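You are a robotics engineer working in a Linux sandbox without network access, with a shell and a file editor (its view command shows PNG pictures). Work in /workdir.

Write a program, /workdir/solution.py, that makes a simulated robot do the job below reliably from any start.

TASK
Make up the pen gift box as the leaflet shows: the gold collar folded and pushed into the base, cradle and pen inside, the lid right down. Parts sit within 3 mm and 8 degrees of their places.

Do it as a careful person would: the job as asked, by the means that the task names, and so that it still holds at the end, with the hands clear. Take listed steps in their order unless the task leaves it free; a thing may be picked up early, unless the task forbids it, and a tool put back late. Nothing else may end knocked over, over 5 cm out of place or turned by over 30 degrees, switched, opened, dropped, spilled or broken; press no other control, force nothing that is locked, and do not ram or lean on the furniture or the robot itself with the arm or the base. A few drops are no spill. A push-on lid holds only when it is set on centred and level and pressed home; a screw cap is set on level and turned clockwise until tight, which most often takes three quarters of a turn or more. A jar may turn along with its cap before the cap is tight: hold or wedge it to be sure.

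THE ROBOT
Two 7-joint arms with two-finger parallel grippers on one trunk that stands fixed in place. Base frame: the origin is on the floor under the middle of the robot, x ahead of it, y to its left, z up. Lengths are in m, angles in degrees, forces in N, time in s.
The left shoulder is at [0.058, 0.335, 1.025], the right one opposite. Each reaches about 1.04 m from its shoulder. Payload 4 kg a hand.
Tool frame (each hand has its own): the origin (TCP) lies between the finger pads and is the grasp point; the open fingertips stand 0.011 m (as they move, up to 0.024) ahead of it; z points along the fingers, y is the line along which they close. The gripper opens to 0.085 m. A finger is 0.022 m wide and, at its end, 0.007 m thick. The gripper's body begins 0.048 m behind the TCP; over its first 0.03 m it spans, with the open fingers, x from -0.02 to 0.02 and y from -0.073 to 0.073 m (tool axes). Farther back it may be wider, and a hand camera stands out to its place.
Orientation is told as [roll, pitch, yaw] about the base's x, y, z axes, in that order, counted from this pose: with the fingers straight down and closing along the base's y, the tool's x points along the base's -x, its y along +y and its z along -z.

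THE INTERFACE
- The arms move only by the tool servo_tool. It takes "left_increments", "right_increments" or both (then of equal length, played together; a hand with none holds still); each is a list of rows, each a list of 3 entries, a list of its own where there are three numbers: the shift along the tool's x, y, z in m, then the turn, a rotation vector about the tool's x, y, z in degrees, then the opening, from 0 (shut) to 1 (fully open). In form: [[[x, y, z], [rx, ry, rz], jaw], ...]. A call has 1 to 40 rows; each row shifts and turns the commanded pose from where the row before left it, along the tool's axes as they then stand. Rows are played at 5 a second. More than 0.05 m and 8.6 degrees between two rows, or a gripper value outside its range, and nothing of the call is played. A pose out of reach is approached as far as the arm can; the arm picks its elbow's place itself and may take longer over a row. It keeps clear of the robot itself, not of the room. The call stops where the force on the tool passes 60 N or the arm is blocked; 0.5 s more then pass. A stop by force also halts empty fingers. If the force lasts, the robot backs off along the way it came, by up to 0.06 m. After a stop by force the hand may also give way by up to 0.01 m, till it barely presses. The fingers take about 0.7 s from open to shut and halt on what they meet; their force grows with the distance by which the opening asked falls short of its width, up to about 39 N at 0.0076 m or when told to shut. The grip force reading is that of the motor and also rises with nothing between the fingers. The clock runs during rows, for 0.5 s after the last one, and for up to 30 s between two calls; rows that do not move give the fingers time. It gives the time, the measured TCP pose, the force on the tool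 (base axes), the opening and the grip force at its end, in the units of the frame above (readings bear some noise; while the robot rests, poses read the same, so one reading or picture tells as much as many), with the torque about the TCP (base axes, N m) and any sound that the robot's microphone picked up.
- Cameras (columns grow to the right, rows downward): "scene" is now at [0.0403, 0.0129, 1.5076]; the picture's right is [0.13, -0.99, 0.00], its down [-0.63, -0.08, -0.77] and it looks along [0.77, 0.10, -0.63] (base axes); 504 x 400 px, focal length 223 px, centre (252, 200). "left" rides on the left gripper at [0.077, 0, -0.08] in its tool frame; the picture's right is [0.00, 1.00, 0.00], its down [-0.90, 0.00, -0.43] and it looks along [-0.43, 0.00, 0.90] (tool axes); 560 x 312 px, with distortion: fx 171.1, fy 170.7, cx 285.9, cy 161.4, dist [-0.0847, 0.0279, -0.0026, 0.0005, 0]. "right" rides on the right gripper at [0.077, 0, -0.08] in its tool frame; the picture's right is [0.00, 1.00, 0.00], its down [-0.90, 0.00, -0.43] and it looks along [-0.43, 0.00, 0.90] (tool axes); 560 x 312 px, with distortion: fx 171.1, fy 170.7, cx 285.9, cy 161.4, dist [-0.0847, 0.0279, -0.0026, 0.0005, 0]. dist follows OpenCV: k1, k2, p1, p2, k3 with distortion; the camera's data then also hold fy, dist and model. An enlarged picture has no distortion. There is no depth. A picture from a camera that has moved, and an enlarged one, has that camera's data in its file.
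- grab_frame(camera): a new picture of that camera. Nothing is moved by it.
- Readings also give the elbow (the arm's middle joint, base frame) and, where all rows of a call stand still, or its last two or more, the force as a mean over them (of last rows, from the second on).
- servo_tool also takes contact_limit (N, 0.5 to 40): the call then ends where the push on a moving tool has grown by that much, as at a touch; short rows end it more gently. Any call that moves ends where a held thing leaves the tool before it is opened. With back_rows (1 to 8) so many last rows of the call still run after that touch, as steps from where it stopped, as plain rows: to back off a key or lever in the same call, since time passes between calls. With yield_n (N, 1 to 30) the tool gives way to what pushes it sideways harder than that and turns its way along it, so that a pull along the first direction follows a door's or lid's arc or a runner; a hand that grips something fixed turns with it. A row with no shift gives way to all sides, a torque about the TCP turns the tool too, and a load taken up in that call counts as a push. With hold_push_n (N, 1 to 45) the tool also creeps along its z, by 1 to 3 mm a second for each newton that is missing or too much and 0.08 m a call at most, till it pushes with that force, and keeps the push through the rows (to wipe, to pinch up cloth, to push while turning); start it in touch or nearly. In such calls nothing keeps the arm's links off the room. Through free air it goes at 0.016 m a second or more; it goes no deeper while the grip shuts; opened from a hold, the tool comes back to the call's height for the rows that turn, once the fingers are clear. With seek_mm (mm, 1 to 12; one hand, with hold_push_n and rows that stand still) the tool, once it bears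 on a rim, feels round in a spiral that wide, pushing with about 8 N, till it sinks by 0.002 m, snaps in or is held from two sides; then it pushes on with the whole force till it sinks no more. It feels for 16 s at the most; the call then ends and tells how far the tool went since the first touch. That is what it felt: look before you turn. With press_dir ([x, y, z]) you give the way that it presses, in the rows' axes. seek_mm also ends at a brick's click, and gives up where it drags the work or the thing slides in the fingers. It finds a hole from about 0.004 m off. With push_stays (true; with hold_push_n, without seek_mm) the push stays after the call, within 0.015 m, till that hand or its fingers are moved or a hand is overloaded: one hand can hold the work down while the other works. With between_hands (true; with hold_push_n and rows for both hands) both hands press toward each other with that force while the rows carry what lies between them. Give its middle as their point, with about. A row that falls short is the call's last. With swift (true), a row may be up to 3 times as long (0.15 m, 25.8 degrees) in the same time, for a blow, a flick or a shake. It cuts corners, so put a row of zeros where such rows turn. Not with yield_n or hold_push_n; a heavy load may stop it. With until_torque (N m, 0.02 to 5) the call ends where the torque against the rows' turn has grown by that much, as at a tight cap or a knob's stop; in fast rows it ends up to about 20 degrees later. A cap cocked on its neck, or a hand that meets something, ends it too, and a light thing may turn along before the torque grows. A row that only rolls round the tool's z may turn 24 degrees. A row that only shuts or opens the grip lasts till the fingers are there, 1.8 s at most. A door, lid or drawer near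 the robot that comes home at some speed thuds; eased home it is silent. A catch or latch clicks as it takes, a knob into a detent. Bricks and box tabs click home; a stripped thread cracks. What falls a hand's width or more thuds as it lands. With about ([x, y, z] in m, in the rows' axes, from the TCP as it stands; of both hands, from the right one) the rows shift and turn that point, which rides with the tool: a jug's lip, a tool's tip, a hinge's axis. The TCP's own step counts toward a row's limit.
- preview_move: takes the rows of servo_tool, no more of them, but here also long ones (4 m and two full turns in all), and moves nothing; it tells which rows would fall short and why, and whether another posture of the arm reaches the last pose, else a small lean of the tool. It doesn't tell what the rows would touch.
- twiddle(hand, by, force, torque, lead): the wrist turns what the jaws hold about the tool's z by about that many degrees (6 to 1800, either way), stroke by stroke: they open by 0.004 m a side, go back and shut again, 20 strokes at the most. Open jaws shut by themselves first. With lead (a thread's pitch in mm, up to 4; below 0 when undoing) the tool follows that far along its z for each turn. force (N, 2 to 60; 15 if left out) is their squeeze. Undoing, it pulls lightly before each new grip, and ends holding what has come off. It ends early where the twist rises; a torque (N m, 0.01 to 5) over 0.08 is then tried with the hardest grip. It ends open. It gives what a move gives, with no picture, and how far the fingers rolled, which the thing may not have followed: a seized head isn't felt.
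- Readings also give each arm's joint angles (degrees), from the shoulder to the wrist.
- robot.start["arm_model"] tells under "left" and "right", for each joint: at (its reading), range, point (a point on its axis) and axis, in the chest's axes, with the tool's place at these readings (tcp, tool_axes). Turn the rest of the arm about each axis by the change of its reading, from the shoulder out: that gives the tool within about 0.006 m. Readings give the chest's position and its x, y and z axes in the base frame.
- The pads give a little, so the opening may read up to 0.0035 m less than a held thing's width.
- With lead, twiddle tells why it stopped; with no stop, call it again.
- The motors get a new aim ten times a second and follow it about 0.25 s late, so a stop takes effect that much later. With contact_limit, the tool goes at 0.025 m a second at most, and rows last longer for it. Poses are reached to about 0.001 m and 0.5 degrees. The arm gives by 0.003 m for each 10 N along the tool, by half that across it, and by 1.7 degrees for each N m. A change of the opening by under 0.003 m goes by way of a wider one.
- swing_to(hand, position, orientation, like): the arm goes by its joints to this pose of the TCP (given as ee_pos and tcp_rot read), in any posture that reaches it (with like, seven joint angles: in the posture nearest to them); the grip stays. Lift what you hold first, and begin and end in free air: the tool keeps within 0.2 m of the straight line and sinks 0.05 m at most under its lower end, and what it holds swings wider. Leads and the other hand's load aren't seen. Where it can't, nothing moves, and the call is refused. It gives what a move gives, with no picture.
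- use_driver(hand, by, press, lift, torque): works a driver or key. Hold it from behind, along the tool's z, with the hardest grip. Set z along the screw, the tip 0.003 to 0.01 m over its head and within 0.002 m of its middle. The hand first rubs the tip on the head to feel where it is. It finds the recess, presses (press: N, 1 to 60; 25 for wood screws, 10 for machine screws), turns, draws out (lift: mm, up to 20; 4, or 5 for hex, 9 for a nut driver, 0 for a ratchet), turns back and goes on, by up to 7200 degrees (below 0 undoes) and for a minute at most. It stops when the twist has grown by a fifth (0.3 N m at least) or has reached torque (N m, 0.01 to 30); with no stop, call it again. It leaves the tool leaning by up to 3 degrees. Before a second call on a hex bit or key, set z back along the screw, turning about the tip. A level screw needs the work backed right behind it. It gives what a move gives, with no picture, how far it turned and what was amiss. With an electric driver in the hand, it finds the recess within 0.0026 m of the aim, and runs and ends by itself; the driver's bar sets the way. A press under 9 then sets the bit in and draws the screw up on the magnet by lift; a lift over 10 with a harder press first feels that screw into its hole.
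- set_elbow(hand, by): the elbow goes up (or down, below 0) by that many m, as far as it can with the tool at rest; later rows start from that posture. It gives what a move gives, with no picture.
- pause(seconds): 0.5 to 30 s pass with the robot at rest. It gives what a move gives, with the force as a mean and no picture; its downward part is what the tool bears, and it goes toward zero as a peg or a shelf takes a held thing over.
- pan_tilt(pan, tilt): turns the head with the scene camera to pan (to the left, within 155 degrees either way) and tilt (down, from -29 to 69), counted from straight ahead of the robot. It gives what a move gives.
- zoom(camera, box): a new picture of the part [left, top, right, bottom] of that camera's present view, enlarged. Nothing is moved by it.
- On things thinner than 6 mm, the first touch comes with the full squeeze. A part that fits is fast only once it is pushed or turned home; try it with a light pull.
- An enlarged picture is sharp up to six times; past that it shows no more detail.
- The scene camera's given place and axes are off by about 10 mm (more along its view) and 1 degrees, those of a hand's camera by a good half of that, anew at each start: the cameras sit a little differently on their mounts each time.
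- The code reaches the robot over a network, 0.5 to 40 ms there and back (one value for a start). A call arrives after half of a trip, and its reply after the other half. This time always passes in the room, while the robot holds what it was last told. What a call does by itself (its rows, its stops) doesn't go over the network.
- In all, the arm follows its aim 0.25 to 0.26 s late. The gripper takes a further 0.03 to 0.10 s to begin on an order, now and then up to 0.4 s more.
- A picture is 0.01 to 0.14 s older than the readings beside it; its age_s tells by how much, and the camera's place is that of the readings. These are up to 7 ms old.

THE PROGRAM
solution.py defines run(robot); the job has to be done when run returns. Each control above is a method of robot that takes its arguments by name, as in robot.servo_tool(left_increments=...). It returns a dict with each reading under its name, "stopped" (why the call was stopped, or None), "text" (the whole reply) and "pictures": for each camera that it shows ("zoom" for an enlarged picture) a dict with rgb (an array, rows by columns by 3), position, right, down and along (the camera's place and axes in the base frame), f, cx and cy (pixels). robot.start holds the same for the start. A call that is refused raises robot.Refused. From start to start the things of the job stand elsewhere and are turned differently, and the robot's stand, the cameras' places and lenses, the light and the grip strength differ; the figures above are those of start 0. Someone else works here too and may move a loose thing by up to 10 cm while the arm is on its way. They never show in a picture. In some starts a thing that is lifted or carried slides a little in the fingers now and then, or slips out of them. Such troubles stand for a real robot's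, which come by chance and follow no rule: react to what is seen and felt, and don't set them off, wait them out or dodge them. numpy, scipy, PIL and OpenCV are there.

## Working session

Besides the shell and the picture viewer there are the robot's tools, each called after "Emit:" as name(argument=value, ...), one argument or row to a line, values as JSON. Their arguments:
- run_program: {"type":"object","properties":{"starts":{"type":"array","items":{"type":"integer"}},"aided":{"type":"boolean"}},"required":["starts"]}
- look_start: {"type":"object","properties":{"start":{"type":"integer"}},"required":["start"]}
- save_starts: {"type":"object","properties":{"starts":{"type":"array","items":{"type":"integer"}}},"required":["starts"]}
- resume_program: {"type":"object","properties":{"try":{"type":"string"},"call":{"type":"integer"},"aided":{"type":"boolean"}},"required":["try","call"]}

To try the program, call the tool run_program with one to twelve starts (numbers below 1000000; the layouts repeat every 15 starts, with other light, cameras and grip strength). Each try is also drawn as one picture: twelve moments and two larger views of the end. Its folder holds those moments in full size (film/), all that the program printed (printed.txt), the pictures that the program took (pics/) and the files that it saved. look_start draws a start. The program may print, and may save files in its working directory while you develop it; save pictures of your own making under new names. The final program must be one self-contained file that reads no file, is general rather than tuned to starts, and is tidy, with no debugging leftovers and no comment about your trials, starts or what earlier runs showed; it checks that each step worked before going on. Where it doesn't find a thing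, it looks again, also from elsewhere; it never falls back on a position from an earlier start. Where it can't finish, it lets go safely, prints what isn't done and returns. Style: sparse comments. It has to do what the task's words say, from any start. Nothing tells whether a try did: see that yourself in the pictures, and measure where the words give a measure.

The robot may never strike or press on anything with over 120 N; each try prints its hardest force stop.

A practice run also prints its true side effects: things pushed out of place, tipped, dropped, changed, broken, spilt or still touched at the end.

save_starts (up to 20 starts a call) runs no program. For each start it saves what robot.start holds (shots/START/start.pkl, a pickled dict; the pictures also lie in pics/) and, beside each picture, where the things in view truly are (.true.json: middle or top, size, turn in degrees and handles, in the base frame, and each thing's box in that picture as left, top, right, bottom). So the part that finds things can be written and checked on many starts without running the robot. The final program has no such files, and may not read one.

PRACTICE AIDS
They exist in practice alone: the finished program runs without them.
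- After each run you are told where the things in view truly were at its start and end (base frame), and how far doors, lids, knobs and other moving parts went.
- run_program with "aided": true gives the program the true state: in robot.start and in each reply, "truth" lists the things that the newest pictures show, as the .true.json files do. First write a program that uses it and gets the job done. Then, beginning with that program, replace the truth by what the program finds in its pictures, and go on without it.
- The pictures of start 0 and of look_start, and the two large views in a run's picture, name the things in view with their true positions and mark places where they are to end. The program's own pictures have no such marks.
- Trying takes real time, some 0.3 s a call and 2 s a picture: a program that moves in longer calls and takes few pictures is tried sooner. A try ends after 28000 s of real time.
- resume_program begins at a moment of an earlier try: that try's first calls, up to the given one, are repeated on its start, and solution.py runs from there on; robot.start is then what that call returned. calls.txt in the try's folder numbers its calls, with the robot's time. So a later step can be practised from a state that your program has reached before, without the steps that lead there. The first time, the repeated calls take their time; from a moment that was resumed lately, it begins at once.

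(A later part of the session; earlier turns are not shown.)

```bash
cd /workdir && cat dev/src/10_geom.py; cat dev/src/50_bench.py
```

```text
"""Makes up the pen gift box: collar folded into the base, cradle and pen inside, lid on."""
from collections import namedtuple
from contextlib import suppress
from itertools import product

import cv2
import numpy as np
from scipy.spatial import ConvexHull
from scipy.spatial.transform import Rotation

X, Y, Z = np.eye(3)
OPEN, FINGER = 0.085, 0.022
CAMERA_AT = np.array([0.077, 0.0, -0.08])
CAMERA_AXES = np.array([[0.0, 1.0, 0.0], [-0.902, 0.0, -0.431], [-0.431, 0.0, 0.902]]).T


class Setback(Exception):
    """A step did not work out; the table has to be looked at again."""


def unit(v):
    return np.asarray(v, float) / np.linalg.norm(v)


def cos(degrees):
    return np.cos(np.radians(degrees))


def sin(degrees):
    return np.sin(np.radians(degrees))


def wrap(degrees, period=360):
    return (degrees + period / 2) % period - period / 2


def heading(degrees):
    return np.array([cos(degrees), sin(degrees), 0.0])


def bearing(v):
    return np.degrees(np.arctan2(v[1], v[0]))


def spin(degrees):
    """Rotation matrix of a rotation vector in degrees."""
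    return cv2.Rodrigues(np.radians(np.asarray(degrees, float)))[0]


def turn_of(R):
    return Rotation.from_matrix(R).as_rotvec(degrees=True)


def frame(z, x):
    z = unit(z)
    x = unit(x - z * (z @ x))
    return np.c_[x, np.cross(z, x), z]


def downward(azimuth, tilt=0.0):
    """Tool pointing down, camera toward the azimuth, fingers leaning that way by the tilt."""
    return frame(heading(azimuth) * sin(tilt) - Z * cos(tilt), heading(azimuth))


def fingertip(gap):
    """How far the fingertips stand ahead of the TCP at an opening."""
    return np.interp(gap, [0, 0.02, 0.04, 0.058, 0.072, OPEN], [0.0237, 0.0235, 0.022, 0.0188, 0.015, 0.011])


# awkward: the thing that had better be moved first.
Grip = namedtuple('Grip', 'cost arm p R gap awkward')


class Bench:
    """Looking at the table, and picking things up and putting them down on it."""
    MIDDLE, HALF, CELL = np.array([0.72, 0.0]), (0.3, 0.6), 0.003
    CARRY = 0.06

    def __init__(self, robot):
        self.rig = Rig(robot)
        self.arms = self.rig.arms
        self.cameras, self.lenses = {}, dict(robot.start['pictures'])
        self.table = 0.74
        self.things, self.leads, self.packed = {}, {}, []
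        self.box, self.bends = 'base', np.zeros(4)
        self.overview = self.top = self.bare = None

    def picture(self, name, points=None, margin=0.025):
        """A view from a camera, enlarged to the points."""
        lens = self.lenses[name]
        self.rig.rest()
        size = np.array(lens['rgb'].shape[1::-1])
        middle, half = size / 2, size / 2
        if points is not None:
            if name == 'scene':
                origin, axes = np.array(lens['position']), np.array([lens['right'], lens['down'], lens['along']]).T
            else:
                arm = getattr(self.rig, name)
                origin, axes = arm.pos + arm.axes @ CAMERA_AT, arm.axes @ CAMERA_AXES
            local = (points - origin) @ axes
            depth = np.maximum(local[:, 2:], 0.02)
            pixels, pad = local[:, :2] / depth * lens['f'] + [lens['cx'], lens['cy']], margin * lens['f'] / depth
            low, high = np.maximum((pixels - pad).min(0), 0), np.minimum((pixels + pad).max(0), size)
            half = half * np.clip(((high - low) / size).max(), 1 / 6, 1)
            middle = np.clip((low + high) / 2, half, size - half)
        reply = self.rig.call('zoom', camera=name, box=[int(round(v)) for v in (*(middle - half), *(middle + half))])
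        about = solids('robot', [('robot', part) for arm in self.arms for part in arm.body(arm.name != name)])
        for thing in [*self.things.values(), *[arm.carried for arm in self.arms if arm.load]]:
            about += solids(thing.name, thing.parts())
        return View(self.cameras[name], reply['pictures']['zoom'], about)

    def rise(self, arm, height):
        if arm.p[2] < self.table + height - 0.01:
            arm.move(arm.within_reach(np.r_[arm.p[:2], self.table + height], arm.R), step=0.02)

    def park(self, arm):
        spot = np.array([0.45, 0.5 * arm.side, self.table + 0.26])
        if not arm.load and np.linalg.norm(arm.p - spot) > 0.02:
            self.rise(arm, 0.12)
            arm.travel(spot, downward(0), OPEN)
            arm.unwind([-20, 18, 0, 93, 0, 69, 25])

    def look_from(self, arm, target, swing=0, tilt=14, distance=0.2):
        """Brings a hand's camera to face the target over the fingers."""
        R = downward(bearing(target - arm.shoulder) + swing * arm.side, tilt)
        self.rise(arm, 0.1)
        arm.travel(target - R @ (distance * np.array([-sin(14), 0, cos(14)]) + CAMERA_AT), R, OPEN)

    def grid(self, z):
        return level_grid([*self.MIDDLE, z], self.HALF, self.CELL)

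    def survey(self, *names):
        """Parks the hands, maps the table top with the scene camera and notes where the things lie."""
        for arm in self.arms:
            self.park(arm)
        if self.overview is None:
            self.rig.call('pan_tilt', pan=0, tilt=49)
            self.lenses['scene'] = self.rig.call('grab_frame', camera='scene')['pictures']['scene']
        view = self.overview = self.picture('scene', np.array([[x, y, self.table] for x in (0.52, 1.0) for y in (-0.5, 0.5)]))
        pixels = view.project(self.grid(self.table))
        bare = (view.sample(view.maps['table'], pixels) > 0.5) & view.shows(pixels)
        self.bare = cv2.morphologyEx(bare.astype(np.uint8), cv2.MORPH_CLOSE, np.ones((2, 2)))
        outlines, _ = cv2.findContours(self.bare, cv2.RETR_EXTERNAL, cv2.CHAIN_APPROX_SIMPLE)
        self.top = cv2.fillConvexPoly(np.zeros_like(self.bare), cv2.convexHull(max(outlines, key=cv2.contourArea)), 1)
        for name in set(names) & set(self.things):
            known = self.things[name]
            seen = fit([view], known, [0.006, 0.006, 0, 0, 0, 3])
            if seen.match < 0.6 or np.linalg.norm(seen.p - known.p) > 0.012:
                self.lose(name, known.p)
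                view.about = view.others(name)
        for name in names:
            thing = name not in self.things and self.detect(name, view)
            if thing:
                self.things[name] = thing
                view.about += solids(name, thing.parts())
        rest = self.detect('rest', view)
        if rest and (rest.match > 0.7 or 'rest' not in self.things):
            self.things['rest'] = rest

    def lose(self, name, place):
        self.things.pop(name, None)
        self.leads[name] = place

    def last_place(self, name):
        return self.things[name].p if name in self.things else self.leads.get(name)

    def cells(self, points):
        cells = np.rint((points[..., :2] - self.MIDDLE + self.HALF) / self.CELL).astype(int)
        cells = np.clip(cells, 0, np.array(self.top.shape) - 1)
        return cells[..., 0], cells[..., 1]

    def lying(self, name, p, yaw, height=0.0):
        return Thing(name, [*p[:2], self.table + height], spin(yaw * Z), self.bends if name == 'collar' else None)

    def on_box(self, name, p):
        return name in SEATS and self.box in self.things and self.things[self.box].covers(p, 0.005)

    def refine(self, views, guess, reach=0.012):
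        """Fits a thing near the guess: lying level, unless the hands' cameras show that it leans on something."""
        name, form = guess.name, np.array(guess.kind.play)
        z, roll, pitch = {'pen': (0.003, 0, 3), 'collar': (0.007, 1, 1)}.get(name, (0.0004, 0, 0))
        close, boxed = views[-1].camera.name != 'scene', self.on_box(name, guess.p)
        level = guess if z > 0.001 or boxed else Thing(name, [*guess.p[:2], self.table], spin(guess.yaw * Z), guess.form)
        found = fit(views, level, [0.01, 0.01, z, roll, pitch, 8, *form], reach)
        if close and min(found.matches) < 0.75 and len(form):
            found = best_of([found, fit(views, level, [0.01, 0.01, z, roll, pitch, 8, *4 * form], reach)])
        if close and found.match < (0.95 if name == 'collar' else 0.8) and name in (*SEATS, self.box):
            roll, heights = 12 * (name != 'pen'), (0.012, RIM) if boxed else (0.012,)
            starts = [level.nudged([0, 0, height + self.table - level.p[2], 0, pitch]) for height in heights for pitch in (0, -12, 12)]
            if name == 'collar':
                starts += [starts[0].nudged([0, 0, 0, 0, 0, turn]).nudged([0, 0, 0, tilt]) for turn in (0, 180) for tilt in (-18, 18)]
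            loose = best_of(fit(views, start, [0.015, 0.015, 0.012, roll, 10, 8, *form], 0.02) for start in [guess] + starts)
            if loose.match > max(0.7, found.match + min(0.15, 0.5 * (1 - found.match))):
                found = loose
        if not top_fits(views[-1], found):
            found.match = 0.0
        DBG.fit('', views, found)  #DBG
        return found

    def spots(self, name, view, near=None, count=3):
        """Places and yaws where a view shows a patch like the thing."""
        kind, z = KINDS[name], self.table + (BLOCK_HEIGHT if name == 'collar' else KINDS[name].height / 2)
        grid = self.grid(z) if near is None else level_grid([*near[:2], z], (0.22, 0.22), self.CELL)
        taken = [thing.p for other, thing in self.things.items() if other != name and {name, other} <= {'base', 'lid'}]
        return [(p, yaw) for p, yaw in sightings(view, kind.colours, kind.length, kind.width, grid, self.top[self.cells(grid)] > 0, count)
                if all(np.linalg.norm((p - other)[:2]) > 0.025 for other in taken)]

    def detect(self, name, view, near=None):
        """The best match for a thing in a view, or None."""
        turns = (0, 180) if name == 'collar' and self.bends.any() else (0,)
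        found = [self.refine([view], self.lying(name, p, yaw + turn, SEATS[name] if self.on_box(name, p) else BLOCK_HEIGHT * (name == 'collar')))
                 for p, yaw in self.spots(name, view, near) for turn in turns]
        return best_of(thing for thing in found if thing.match > (0.35 if name == 'rest' else 0.5))

    def nearest(self, place):
        return min([arm for arm in self.arms if not arm.load], key=lambda arm: np.linalg.norm(place - arm.shoulder))

    def find(self, name):
        """A thing as last seen; if it is missing, the hands' cameras look for it in the likely places and then all over."""
        if name not in self.things:
            places = [p for p, _ in self.spots(name, self.overview, count=2)] + [(x, y) for x in (0.62, 0.82) for y in (0.3, 0.0, -0.3)]
            for place in [self.leads[name]] + places if name in self.leads else places:
                target = np.r_[place[:2], self.table]
                arm = self.nearest(target)
                self.park(self.rig.other(arm))
                self.look_from(arm, target, 0, 25, 0.26)
                thing = self.detect(name, self.picture(arm.name), target)
                if thing:
                    self.things[name] = thing
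                    break
            else:
                raise Setback(f'the {name} is nowhere to be seen')
        return self.things[name]

    def sight(self, name, arm, earlier=()):
        """Measures a thing with a hand's camera; gives the views that agree on it, or none if it has moved."""
        guess = self.things[name]
        views = [*earlier, self.picture(arm.name, guess.points())]
        thing = self.refine(views, guess)
        if min(*thing.matches, thing.match) < 0.6:
            views, thing = [], self.detect(name, self.picture(arm.name), guess.p)
        if thing is None:
            self.lose(name, guess.p)
            raise Setback(f'the {name} is not where it was')
        self.things[name] = thing
        return views if np.linalg.norm((thing.p - guess.p)[:2]) < (0.005 if earlier else 0.025) else []

    def sight_neighbours(self, name, arm):
        near = [thing for other, thing in self.things.items()
                if other not in (name, 'support', self.box, *self.packed) and thing.clearance(self.things[name].spread()) < 0.035]
        view = near and self.picture(arm.name)
        for thing in near:
            seen = self.refine([view], thing)
            if seen.match > 0.6:
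                self.things[thing.name] = seen

    def aim_scene(self, thing, view):
        """Brings the scene camera's view into line with a thing that a hand's camera has measured."""
        scene = self.cameras['scene']
        seen = best_of(fit([view], thing, [0], reach, [scene]) for reach in (0.006, 0.015))
        DBG.say('aim', seen.match, (seen.offsets[0] - scene.offset) * ([1e3] * 3 + [1] * 3))  #DBG
        if seen.match > 0.5:
            scene.offset = seen.offsets[0]

    def calibrate(self):
        """Works out how the cameras sit, and the table's height, from views of the flat collar."""
        self.cameras, self.things = {name: Camera(name) for name in ('scene', 'left', 'right')}, {}
        self.survey()
        spots = self.spots('collar', self.overview, count=1)
        collar = self.lying('collar', *spots[0], BLOCK_HEIGHT) if spots else self.find('collar')
        from_scene, views, places = collar.p, [], []
        for arm in self.arms:
            for swing, tilt, distance in [(0, 10, 0.28), (70, 30, 0.21), (0, 20, 0.2), (-70, 30, 0.21), (-20, 5, 0.2)]:
                self.look_from(arm, collar.p, swing, tilt, distance)
                views.append(self.picture(arm.name, collar.points(), 0.03 if swing or tilt > 10 else 0.08))
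                spots = self.spots('collar', views[-1], collar.p, 1)
                if not spots:
                    raise Setback('the collar is not in view')
                places.append(spots[0][0])
                collar = self.lying('collar', np.median(places, 0), spots[0][1] if len(places) == 1 else collar.yaw, BLOCK_HEIGHT)
            self.park(arm)
        hands = [self.cameras[arm.name] for arm in self.arms]
        collar = fit(views, collar, [0.02, 0.02, 0.02, 0, 0, 8], 0.028, hands)
        if min(collar.matches) < 0.9:
            collar = fit(views, collar, [0.02, 0.02, 0.02, 10, 10, 8, *collar.kind.play], 0.02, hands)
        DBG.fit('calibration', views[:1], collar)  #DBG
        if min(collar.matches) < 0.68:
            raise Setback('the views of the collar do not agree')
        for camera, offset in zip(hands, collar.offsets):
            camera.offset = offset
        self.cameras['scene'].offset[:3] = self.overview.axes.T @ (collar.p - from_scene)
        self.aim_scene(collar, self.overview)
        self.cameras['scene'].play /= 7
        on_block, off_block = collar.p[2] - BLOCK_HEIGHT, collar.points()[:, 2].min()
        self.table = min(on_block, off_block, key=lambda height: abs(height - self.table))
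        self.things = {'support': self.lying('support', collar.p, collar.yaw)}
        DBG.say('table', self.table, *[c.offset * ([1e3] * 3 + [1] * 3) for c in hands])  #DBG

    def crowding(self, points, *ignored):
        """How deep the points reach into the room around other things, and the thing that is most in the way."""
        depths = {name: np.clip(0.003 - thing.clearance(points + Z * 0.0025), 0, 0.015)
                  for name, thing in self.things.items() if name not in (*ignored, *self.packed)}
        worst = max(depths, key=depths.get, default=None)
        return sum(depths.values()), worst if worst and depths[worst] > 0.0025 else None

    def grip_pose(self, thing, azimuth, tilt, shift, roll):
        kind = thing.kind
        R = thing.R @ spin(roll * X) @ downward(azimuth, tilt)
        tip = thing.at([shift, 0, kind.low + 0.011 * sin(tilt)]) + (R[:, 2] - thing.R[:, 2] * (R[:, 2] @ thing.R[:, 2])) * 0.006
        lowest = tip[2] - 0.011 * abs(R[2, 0]) - (kind.grip / 2 + 0.018) * abs(R[2, 1])
        return tip - R[:, 2] * fingertip(kind.grip) + Z * max(0.0, self.table + 0.0005 - lowest), R

    def plan_grip(self, thing, arms, goal, rolls):
        """The easiest grip across the thing from which the arm also reaches the goal, or None. Tilt, skew and roll add reach."""
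        kind, options = thing.kind, []
        tilts, shifts = ((4, 12, 20, 30), (0.012, 0.026, 0.04)) if thing.name == 'pen' else ((15, 25, 35, 42), (0.012, 0.026))
        boxed = thing.name != 'lid' and self.on_box(thing.name, thing.p)
        skews, slacks = ((0,), (min(0.007, 0.0213 - kind.grip),)) if boxed else ((0, 12, -12, 23, -23), (0.014, 0.007))
        for arm, flip, tilt, skew, shift, roll in product(arms, (0, 180), tilts, skews, (0, *shifts, *np.negative(shifts)), rolls):
            p, R = self.grip_pose(thing, flip + skew, tilt, shift, roll)
            spare = min(arm.spare_reach(p, R), arm.spare_reach(p + Z * 0.05, R))
            swing = abs(wrap(bearing(R[:, 0]) - bearing(p - arm.shoulder)))
            if spare < 0 or swing > 120:
                continue
            load = thing.squeezed(p, R)
            end, axes = load.hand_for(self.turned_for(arm, load, goal))
            if min(arm.spare_reach(end, axes), arm.spare_reach(end + Z * 0.06, axes)) > 0:
                cost = tilt / 25 + abs(skew) * (0.04 + 2 * kind.grip) + abs(shift) * 40 + roll ** 2 / 20 + swing / 200 + max(0, 0.015 - spare) * 50
                span = (kind.grip + 0.024 * abs(sin(skew))) / cos(skew) + 0.012 * abs(sin(roll))
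                options += [(cost + 0.012 / slack, arm, p, R, min(OPEN, span + slack), skew, roll, load) for slack in slacks]
        best = None
        for cost, arm, p, R, gap, skew, roll, load in sorted(options, key=lambda option: option[0]):
            if best and cost > best.cost:
                break
            points = p + np.r_[finger_points(gap), finger_points(kind.grip)] @ R.T
            points = np.r_[points, load.carried_by(p, R).spread()] if skew else points
            depth, blocker = self.crowding(points, thing.name, *[self.box] * self.on_box(thing.name, thing.p))
            if not best or cost + 1200 * depth < best.cost:
                best = Grip(cost + 1200 * depth, arm, p, R, gap, blocker or (thing.name if roll or (skew and kind.grip > FINGER) else None))
        return best

    def choose_grip(self, thing, goal, arms):
        """A grip with one of these arms if possible, and with a roll only if need be."""
        plans = (self.plan_grip(thing, hands, goal, rolls) for rolls in ((0,), (5, -5, 10, -10)) for hands in (arms, self.arms))
        return next(filter(None, plans), None)

    @staticmethod
    def turned_for(arm, load, goal):
        """The goal the way round in which the hand leans to its own side."""
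        lean = goal.R @ (load.R[0] + load.R[2]) * [1, 1, 0]
        return goal if lean @ (goal.p - arm.shoulder - Y * arm.side * 0.3) > 0 else goal.facing(-goal.R[:, 0])

    def grasp(self, arm, p, R, thing, beyond=0.0):
        """Goes straight down to the pose, or feels for the table a way beyond it, and shuts the fingers on the thing."""
        grip, gap = thing.kind.grip, arm.gap
        arm.settle(0.001)
        if arm.lower(p, 2.5, beyond) > (0.003 if thing.name == 'pen' else 0.005):
            raise Setback(f'something beside the {thing.name} is under the fingers')
        arm.move(gap=max(0.0, grip - 0.0065), rows=4)
        arm.move(rows=2)
        DBG.say('grasp', arm.name, thing.name, 'width', arm.width, 'force', arm.read('gripper_force'), arm.force, (arm.pos - p) * 1e3)  #DBG
        if not -0.004 < arm.width - grip < 0.003 + FINGER * abs(R[:, 1] @ thing.R[:, 0]):
            arm.move(gap=gap, rows=4)
            raise Setback(f'the fingers missed the {thing.name}')
        arm.load, arm.origin = thing.squeezed(arm.pos, arm.axes, arm.width), thing
        for name in [thing.name] + self.packed * (thing.name == self.box):
            self.things.pop(name, None)

    def approach(self, name, goal):
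        """Brings a hand over a thing, measures it from two places, and gives the grip for it."""
        thing, arms, views = self.find(name), self.arms, []
        for _ in range(8):
            grip = self.choose_grip(thing, goal, arms)
            if grip is None:
                raise Setback(f'the {name} is out of reach')
            _, arm, p, R, gap, _ = grip
            if [arm] != arms:
                self.park(self.rig.other(arm))
                arms, views = [arm], []
            if len(views) == 2:
                DBG.say('grip', name, grip.cost, 'gap', gap, 'tilt', np.degrees(np.arccos(-R[2, 2])), 'at', (p - thing.p) @ thing.R * 1e3, grip.awkward)  #DBG
                return grip
            aside = R[:, 1] * np.sign(R[:, 1] @ (arm.shoulder - p)) * 0.05
            self.rise(arm, 0.07)
            arm.travel(p + (Z * 0.045 if views else Z * 0.095 + aside), R, gap)
            views = self.sight(name, arm, views)
            thing = self.things[name]
            if len(views) == 1:
                self.sight_neighbours(name, arm)
        raise Setback(f'the {name} does not lie still')

    def take(self, name, grip):
        _, arm, p, R, gap, _ = grip
        arm.travel(p + Z * (KINDS[name].height + 0.006), R, gap)
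        self.grasp(arm, p, R, self.things[name])
        arm.move(arm.within_reach(arm.p + Z * self.CARRY, R), step=0.02)
        self.check_load(arm)
        return arm

    def check_load(self, arm, *more_views):
        """Measures how the thing sits in the fingers."""
        guess = arm.carried.squeezed(arm.pos, arm.axes, arm.width).carried_by(arm.pos, arm.axes)
        if arm.width < guess.kind.grip - 0.0045:
            raise Setback(f'the {guess.name} has slipped out')
        views = [*more_views, self.picture(arm.name, guess.points(), 0.015)]
        roll, form = 0.8 * (guess.name != 'pen'), guess.kind.play
        seen = fit(views, guess, [0.004, 0.0006, 0.002, roll, 2, 0.8, *form], 0.008)
        if seen.match < 0.8:
            tries = [fit(views, guess.nudged([x, 0, 0, 0, pitch]), [0.01, 0.0015, 0.005, 2 * roll, 8, 4, *form], 0.014)
                     for x, pitch in product((0, -0.015, 0.015), (0, -15, 15))]
            loose = best_of(tries)
            seen = loose if loose.match > seen.match + 0.05 else seen
        DBG.fit('held', views, seen)  #DBG
        if seen.match < 0.45:
            raise Setback(f'the {guess.name} does not sit in the fingers')
        arm.carry(seen)

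    def let_go(self, arm, widen=0.008):
        way = -arm.R[:, 2] if arm.gap == 0 else Z
        arm.load = None
        arm.move(np.r_[arm.p[:2], max(arm.p[2], arm.pos[2])], gap=min(OPEN, arm.width + widen), rows=3)
        arm.move(rows=1)
        arm.move(arm.within_reach(arm.p + way * 0.06, arm.R), step=0.015)

    def put_down(self, arm, spot):
        goal = self.turned_for(arm, arm.load, spot)
        p, R = arm.load.hand_for(goal)
        arm.travel(p + Z * self.CARRY, R)
        self.check_load(arm)
        p, R = arm.load.hand_for(goal)
        arm.move(p + Z * 0.03, R, step=0.02)
        if arm.lower(p, 2.5, 0.005) > 0.008:
            arm.move(p + Z * self.CARRY, step=0.02)
            raise Setback(f'something lies where the {spot.name} was to go')
        self.things[spot.name] = arm.carried.placed(goal.p, goal.R)
        self.let_go(arm)

    def put_back(self, arm):
        """Sets the load down by feel: where it came from, or else in a free place."""
        name, origin = arm.load.name, arm.origin

        def pose(spot):
            ways = [arm.load.hand_for(spot.facing(way * spot.R[:, 0])) for way in (1, -1)]
            return min(ways, key=lambda way: np.linalg.norm(turn_of(way[1] @ arm.R.T)) + 360 * (arm.spare_reach(way[0] + Z * 0.03, way[1]) < 0))

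        def reach(spot):
            return arm.spare_reach(*pose(spot)) - 0.005

        usable = reach(origin) > 0 and origin.lean < 5 and not self.crowding(origin.spread(), 'support', 'rest')[1]
        p, R = pose(origin if usable else self.free_spot(name, lambda spot: (reach(spot), 0)))
        arm.move(arm.within_reach(arm.p + Z * max(0.0, self.table + self.CARRY - arm.carried.p[2]), arm.R), step=0.02)
        arm.travel(p + Z * self.CARRY, R)
        arm.lower(p, 2.5, 0.005)
        self.things[name] = arm.carried
        self.let_go(arm, 0.016 if arm.gap == 0 else 0.007)

    def free_spot(self, name, spare_reach):
        """The roomiest place for a thing near the middle of the table, within the reach asked for."""
        bare, view = self.bare.copy(), self.overview
        if name in self.things:
            own = np.zeros(view.rgb.shape[:2], np.uint8)
            cv2.fillConvexPoly(own, cv2.convexHull(view.project(self.things[name].points()).astype(np.int32)), 1)
            bare |= view.sample(cv2.dilate(own, np.ones((7, 7))), view.project(self.grid(self.table)))
        room = cv2.distanceTransform(bare & cv2.erode(self.top, np.ones((13, 13))), cv2.DIST_L2, 3) * self.CELL
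        jaws = np.array([[x, s * (KINDS[name].grip / 2 + 0.011), 0] for x in (-0.012, 0.012) for s in (1, -1)])
        rim = np.r_[self.lying(name, (0, 0), 0).spread(), jaws]
        options = []
        for x, y, yaw in product(np.arange(0.52, 0.8, 0.009), np.arange(-0.3, 0.31, 0.015), (90, 75, 105, 60, 120)):
            clear = room[self.cells(rim @ spin(yaw * Z).T + [x, y, 0])].min()
            if clear > 0:
                options.append((min(clear, 0.025) - 0.03 * np.hypot(x - 0.6, y) - abs(yaw - 90) * 5e-5, x, y, yaw))
        best, loose = None, [thing for other, thing in self.things.items() if other in SEATS and other not in (name, *self.packed)]
        for score, x, y, yaw in sorted(options, reverse=True):
            if best and score < best[0]:
                break
            spot = self.lying(name, [x, y], yaw)
            needed, wished = spare_reach(spot)
            score += 0.3 * np.clip(wished, -0.025, 0) - 0.3 * sum(max(0, 0.028 - spot.clearance(thing.spread(0.4))) for thing in loose)
            if needed > 0 and (not best or score > best[0]) and not self.crowding(spot.spread(), name)[1]:
                best = score, spot
        if not best:
            raise Setback(f'there is no room for the {name}')
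        DBG.say('spot', name, best[1].p * 1e3, best[1].yaw, 'score', best[0])  #DBG
        return best[1]
```

```bash
cd /workdir && ls runs | tail -14; grep -n -E "pen down|poised pen|DONE pen|packed" runs/062_start151/printed.txt | cut -c1-260; cat dev/penstat.py; cat dev/faults.py | head -150; cat dev/plan.py; cat dev/shuffle.py
```

```text
061_start20074
061_start21080
062_start150
062_start151
062_start152
062_start153
062_start154
062_start155
062_start156
062_start157
062_start158
062_start159
062_start160
062_start161
import glob, re, sys, numpy as np
np.set_printoptions(precision=2, suppress=True, linewidth=200)
D, C, M, K = [], [], [], []
num = lambda s: [float(x) for x in re.findall(r'-?\d+\.\d*', s)]
for d in sorted(d for p in sys.argv[1:] for d in glob.glob(f'/workdir/runs/{p}*')):
    try: L = open(d + '/log.txt').read().split('\n')
    except OSError: continue
    box = None; seen = set()
    for l in L:
        if 'pen down' in l: D.append(num(l.split('pen down')[1])[:3])
        if 'cradle down' in l: C.append(num(l.split('cradle down')[1])[:3])
        if re.search(r'#\d+ box ', l) and 'scene' not in l: box = num(l.split('box')[1])[:3]
        for name, out in (('pen', M), ('cradle', K)):
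            if f'{name} packed' in l and name not in seen:
                seen.add(name); v = num(l.split('packed')[1]); e = num(l.split('err')[1]) if 'err' in l else [0, 0, 0]
                out.append([np.hypot(v[0]-box[0], v[1]-box[1]), v[2]-box[2], abs(v[3]), abs(v[4]), e[0], e[1], int(d.split('start')[1])])
for n, A in (('pen down', D), ('cradle down', C)):
    A = np.array(A); print(n, len(A), 'rms', np.sqrt((A**2).mean(0)), 'worst', np.sort(np.hypot(A[:, 0], A[:, 1]))[-6:])
for n, A in (('pen', M), ('cradle', K)):
    A = np.array(A); print(n, len(A), 'mean', A[:, :6].mean(0), 'sd', A[:, :6].std(0)); print(' top off', A[np.argsort(-A[:, 0])[:6]][:, [0, 1, 2, 6]].tolist().__repr__()[:0], A[np.argsort(-A[:, 0])[:6]][:, [0, 1, 2, 6]]); print(' top pitch', np.sort(A[:, 2])[-6:], 'top roll', np.sort(A[:, 3])[-6:])
LAYOUT = {(0.802, 0.118): 0, (0.817, 0.106): 1, (0.856, 0.149): 2, (0.832, 0.013): 3, (0.816, 0.15): 4, (0.812, 0.073): 5, (0.826, 0.268): 6, (0.783, 0.039): 7, (0.752, -0.098): 8, (0.82, -0.001): 9, (0.839, 0.035): 10, (0.81, 0.165): 11, (0.816, -0.023): 12, (0.833, 0.131): 13, (0.801, -0.074): 14}
class Faulty(Job):
    faults = set(); stop_after = None
    def once(self, name):
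        if name in self.faults:
            self.faults.remove(name); DBG.say('FAULT', name); return True
    def drop(self, *arms):
        for gaps in ([a.width + 0.012 for a in arms], [a.gap for a in arms]):
            with suppress(Exception):
                self.rig.call('servo_tool', **{a.name + '_increments': [[[0, 0, 0], [0, 0, 0], min(1, g / OPEN)]] * 5 for a, g in zip(arms, gaps)})
        DBG.say('dropped', DBG.where('base', 'collar', 'cradle', 'pen', 'lid'))
        raise Setback('the held thing left the tool')
    def set_tray(self, tray):
        if self.once('putback'): raise Setback('injected')
        if self.once('traydrop'):
            base = self.things['base']
            self.carry_tray(tray, tray.placed((tray.p + base.p) / 2 * [1, 1, 0] + Z * self.table, tray.R), 0.08); self.drop(*self.arms)
        if self.once('onetab'):
            self.carry_tray(tray, self.things['base'], 0.085); self.drop(self.rig.left)
        super().set_tray(tray)
    def carry_tray(self, tray, place, height, step=0.02):
        if step == 0.004 and self.once('offcentre'): place = place.nudged([0.001, 0.004])
        return super().carry_tray(tray, place, height, step)
    def take_blank(self):
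        arm = super().take_blank()
        if self.once('flatdrop'):
            far = 'far' in self.faults
            spot = self.free_spot('collar', lambda s: (min(arm.spare_reach(*arm.load.hand_for(s.facing(arm.carried.R[:, 0]))) - 0.005, s.p[0] - 0.72*far), 0))
            p, R = arm.load.hand_for(spot.facing(arm.carried.R[:, 0])); arm.travel(p + Z * 0.06, R); self.drop(arm)
        return arm
    def present(self, holder, station):
        if self.once('stationdrop') or (self.bends[:2].max() > 40 and self.once('halfdrop')): self.drop(holder)
        return super().present(holder, station)
    def check_load(self, arm, *views):
        if views and self.once(arm.load.name + 'drop'): self.drop(arm)
        super().check_load(arm, *views)
    def hover(self, arm):
        p, R = super().hover(arm)
        if self.once(arm.load.name + 'low'): self.drop(arm)
        if self.once(arm.load.name + 'off'):
            p = p + self.things[self.box].R[:, 0] * 0.004; arm.move(arm.p + self.things[self.box].R[:, 0] * 0.004)
        for f in list(self.faults):
            if isinstance(f, tuple) and f[0] == arm.load.name and (f[4:] and self.measured is self.__dict__.setdefault('first', self.measured) or not f[4:] and self.once(f)):
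                box = self.things[self.box]; d = box.R @ [f[1] * 1e-3, f[2] * 1e-3, 0]; turn = spin(f[3] * Z); c = self.goal_for(f[0]).p
                p = c + turn @ (p - c) + d; R = turn @ R; arm.move(np.r_[p[:2], arm.p[2]], R, rows=2)
        return p, R
    rolled = ()
    def choose_grip(self, thing, goal, arms):
        for r in (5, 10):
            if 'roll%d' % r in self.faults and thing.name not in self.rolled:
                g = self.plan_grip(thing, arms, goal, (r, -r)) or self.plan_grip(thing, self.arms, goal, (r, -r))
                if g: return g
        return super().choose_grip(thing, goal, arms)
    def take(self, name, grip):
        DBG.say('take', name, 'roll', np.degrees(grip.R[2, 1]))
        self.rolled = (*self.rolled, name)
        return super().take(name, grip)
    def movable(self, name):
        return 'direct' not in self.faults and super().movable(name)
    def lid_step(self):
        if 'short' not in self.faults: super().lid_step()
    def pack(self, *a):
        if 'short' not in self.faults: super().pack(*a)
def run(robot):
    DBG.begin(robot)
    job = Faulty(robot)
    job.layout = LAYOUT[tuple(DBG.T['pen box base']['centre'][:2])]; job.faults = set(PLAN[job.layout])
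    if job.once('displaced'):
        job.calibrate(); job.survey('base', 'collar'); arm = job.take_blank(); c = arm.origin
        p, R = arm.load.hand_for(c.placed(c.p + SHIFT[job.layout], c.R))
        arm.travel(p + Z * 0.05, R); arm.lower(p - Z * 0.012, 2.5); job.let_go(arm); job.park(arm)
        DBG.say('displaced', DBG.where('collar')); robot.start.update({k: v for k, v in job.rig.now.items() if k not in ('pictures', 'arm_model')})
        faults = job.faults; job = Faulty(robot); job.faults = faults
    job.work()
    DBG.end()
PLAN = {0: [('lid', 0, 2, 0, 'stay')], 1: [('lid', 0, -2, 0, 'stay')], 2: [('lid', 2, 0, 0, 'stay')], 3: [('lid', 0, -2.3, 0, 'stay')], 4: [('lid', 2.3, 0, 0, 'stay')], 5: [('lid', -2.3, 0, 0, 'stay')],
        6: [('lid', 0, 0, 1.3, 'stay')], 7: [('lid', 2, 2, 0, 'stay')], 8: [('lid', -2, 2, 0, 'stay')], 9: [('lid', 0, 1.7, 0, 'stay')], 10: [('lid', 0, -1.7, 0, 'stay')], 11: [('lid', 2, -2, 0, 'stay')], 12: [('lid', 0, 2.5, 0, 'stay')], 13: [('lid', 0, 1, 1, 'stay')], 14: [('lid', -2, -2, 0, 'stay')]}
def rect(t):
    L, W = {'collar': (0.2304, 0.1164)}.get(t.name, (t.kind.length, t.kind.width))
    return np.array([t.at([a*L/2, b*W/2, 0])[:2] for a, b in ((1,1),(1,-1),(-1,-1),(-1,1))])
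def rect_gap(a, b):
    best = -1
    for P, Q in ((a, b), (b, a)):
        for i in range(4):
            e = P[(i+1) % 4]-P[i]; n = unit([e[1], -e[0]]); n = n*np.sign(n @ (P[i]-P.mean(0)))
            best = max(best, ((Q-P[i]) @ n).min())
    return best
def run(robot):
    DBG.begin(robot)
    job = Job(robot)
    rng = np.random.default_rng(int(abs(sum(robot.start['pictures']['scene']['position'])) * 1e6) + int(robot.start['pictures']['scene']['rgb'].sum()))
    job.calibrate(); job.survey('base', 'collar', 'cradle', 'pen', 'lid')
    cy = job.things['collar'].p[1]
    RANGE = {'base': ((0.74, 0.87), (cy-0.13, cy+0.13)), 'lid': ((0.70, 0.88), (max(-0.42, cy-0.37), cy-0.1)),
             'cradle': ((0.6, 0.83), (cy+0.08, min(0.42, cy+0.35))), 'pen': ((0.53, 0.78), (max(-0.38, cy-0.4), cy-0.12))}
    for name in rng.permutation(list(RANGE)):
        name = str(name)
        try:
            thing = job.find(name); found = []; tight = rng.random() < 0.5
            for _ in range(400):
                spot = job.lying(name, [rng.uniform(*r) for r in RANGE[name]], rng.uniform(0, 360))
                g = min(rect_gap(rect(spot), rect(o)) for k, o in job.things.items() if k not in (name, 'support'))
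                pts = spot.spread(); far = pts[pts[:, 0] > 0.9]
                if g < 0.012 or (tight and g > 0.03) or pts[:, 0].min() < 0.49 or pts[:, 0].max() > 0.95 or (len(far) and not job.bare[job.cells(far + X * 0.02)].all()): continue
                grip = job.plan_grip(thing, job.arms, spot, (0,))
                if not grip: continue
                load = thing.squeezed(grip.p, grip.R); p, R = load.hand_for(job.turned_for(grip.arm, load, spot))
                if not job.crowding(p + finger_points(thing.kind.grip + 0.008) @ R.T, name)[1]: break
            else: continue
            arm = job.take(name, job.approach(name, spot)); job.put_down(arm, spot); job.park(arm)
        except Setback as why:
            DBG.say('shuffle setback', name, why); job.recover(); job.survey('base', 'collar', 'cradle', 'pen', 'lid')
    job.survey()
    DBG.say('SHUFFLED', DBG.where('base', 'collar', 'cradle', 'pen', 'lid'))
    cv2.imwrite('shuffled.png', job.overview.rgb.astype(np.uint8)[..., ::-1])
    robot.start.update({k: v for k, v in job.rig.now.items() if k not in ('pictures', 'arm_model')})
    Job(robot).work()
    DBG.end()
```

```bash
cd /workdir && grep -n -v -E "^\s*(ease|File|raise|self\.|return|steps|Traceback|\^)" runs/062_start155/printed.txt | cut -c1-220 | head -120
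```

```text
1:collar: the collar does not sit squarely on the base
2:collar: left hand out of reach, approached as far as the arm can
3:collar: left hand out of reach, approached as far as the arm can
4:collar: left hand out of reach, approached as far as the arm can
5:collar: left hand out of reach, approached as far as the arm can
6:collar: left hand out of reach, approached as far as the arm can
7:collar: left hand out of reach, approached as far as the arm can
8:The gift box is made up.
```

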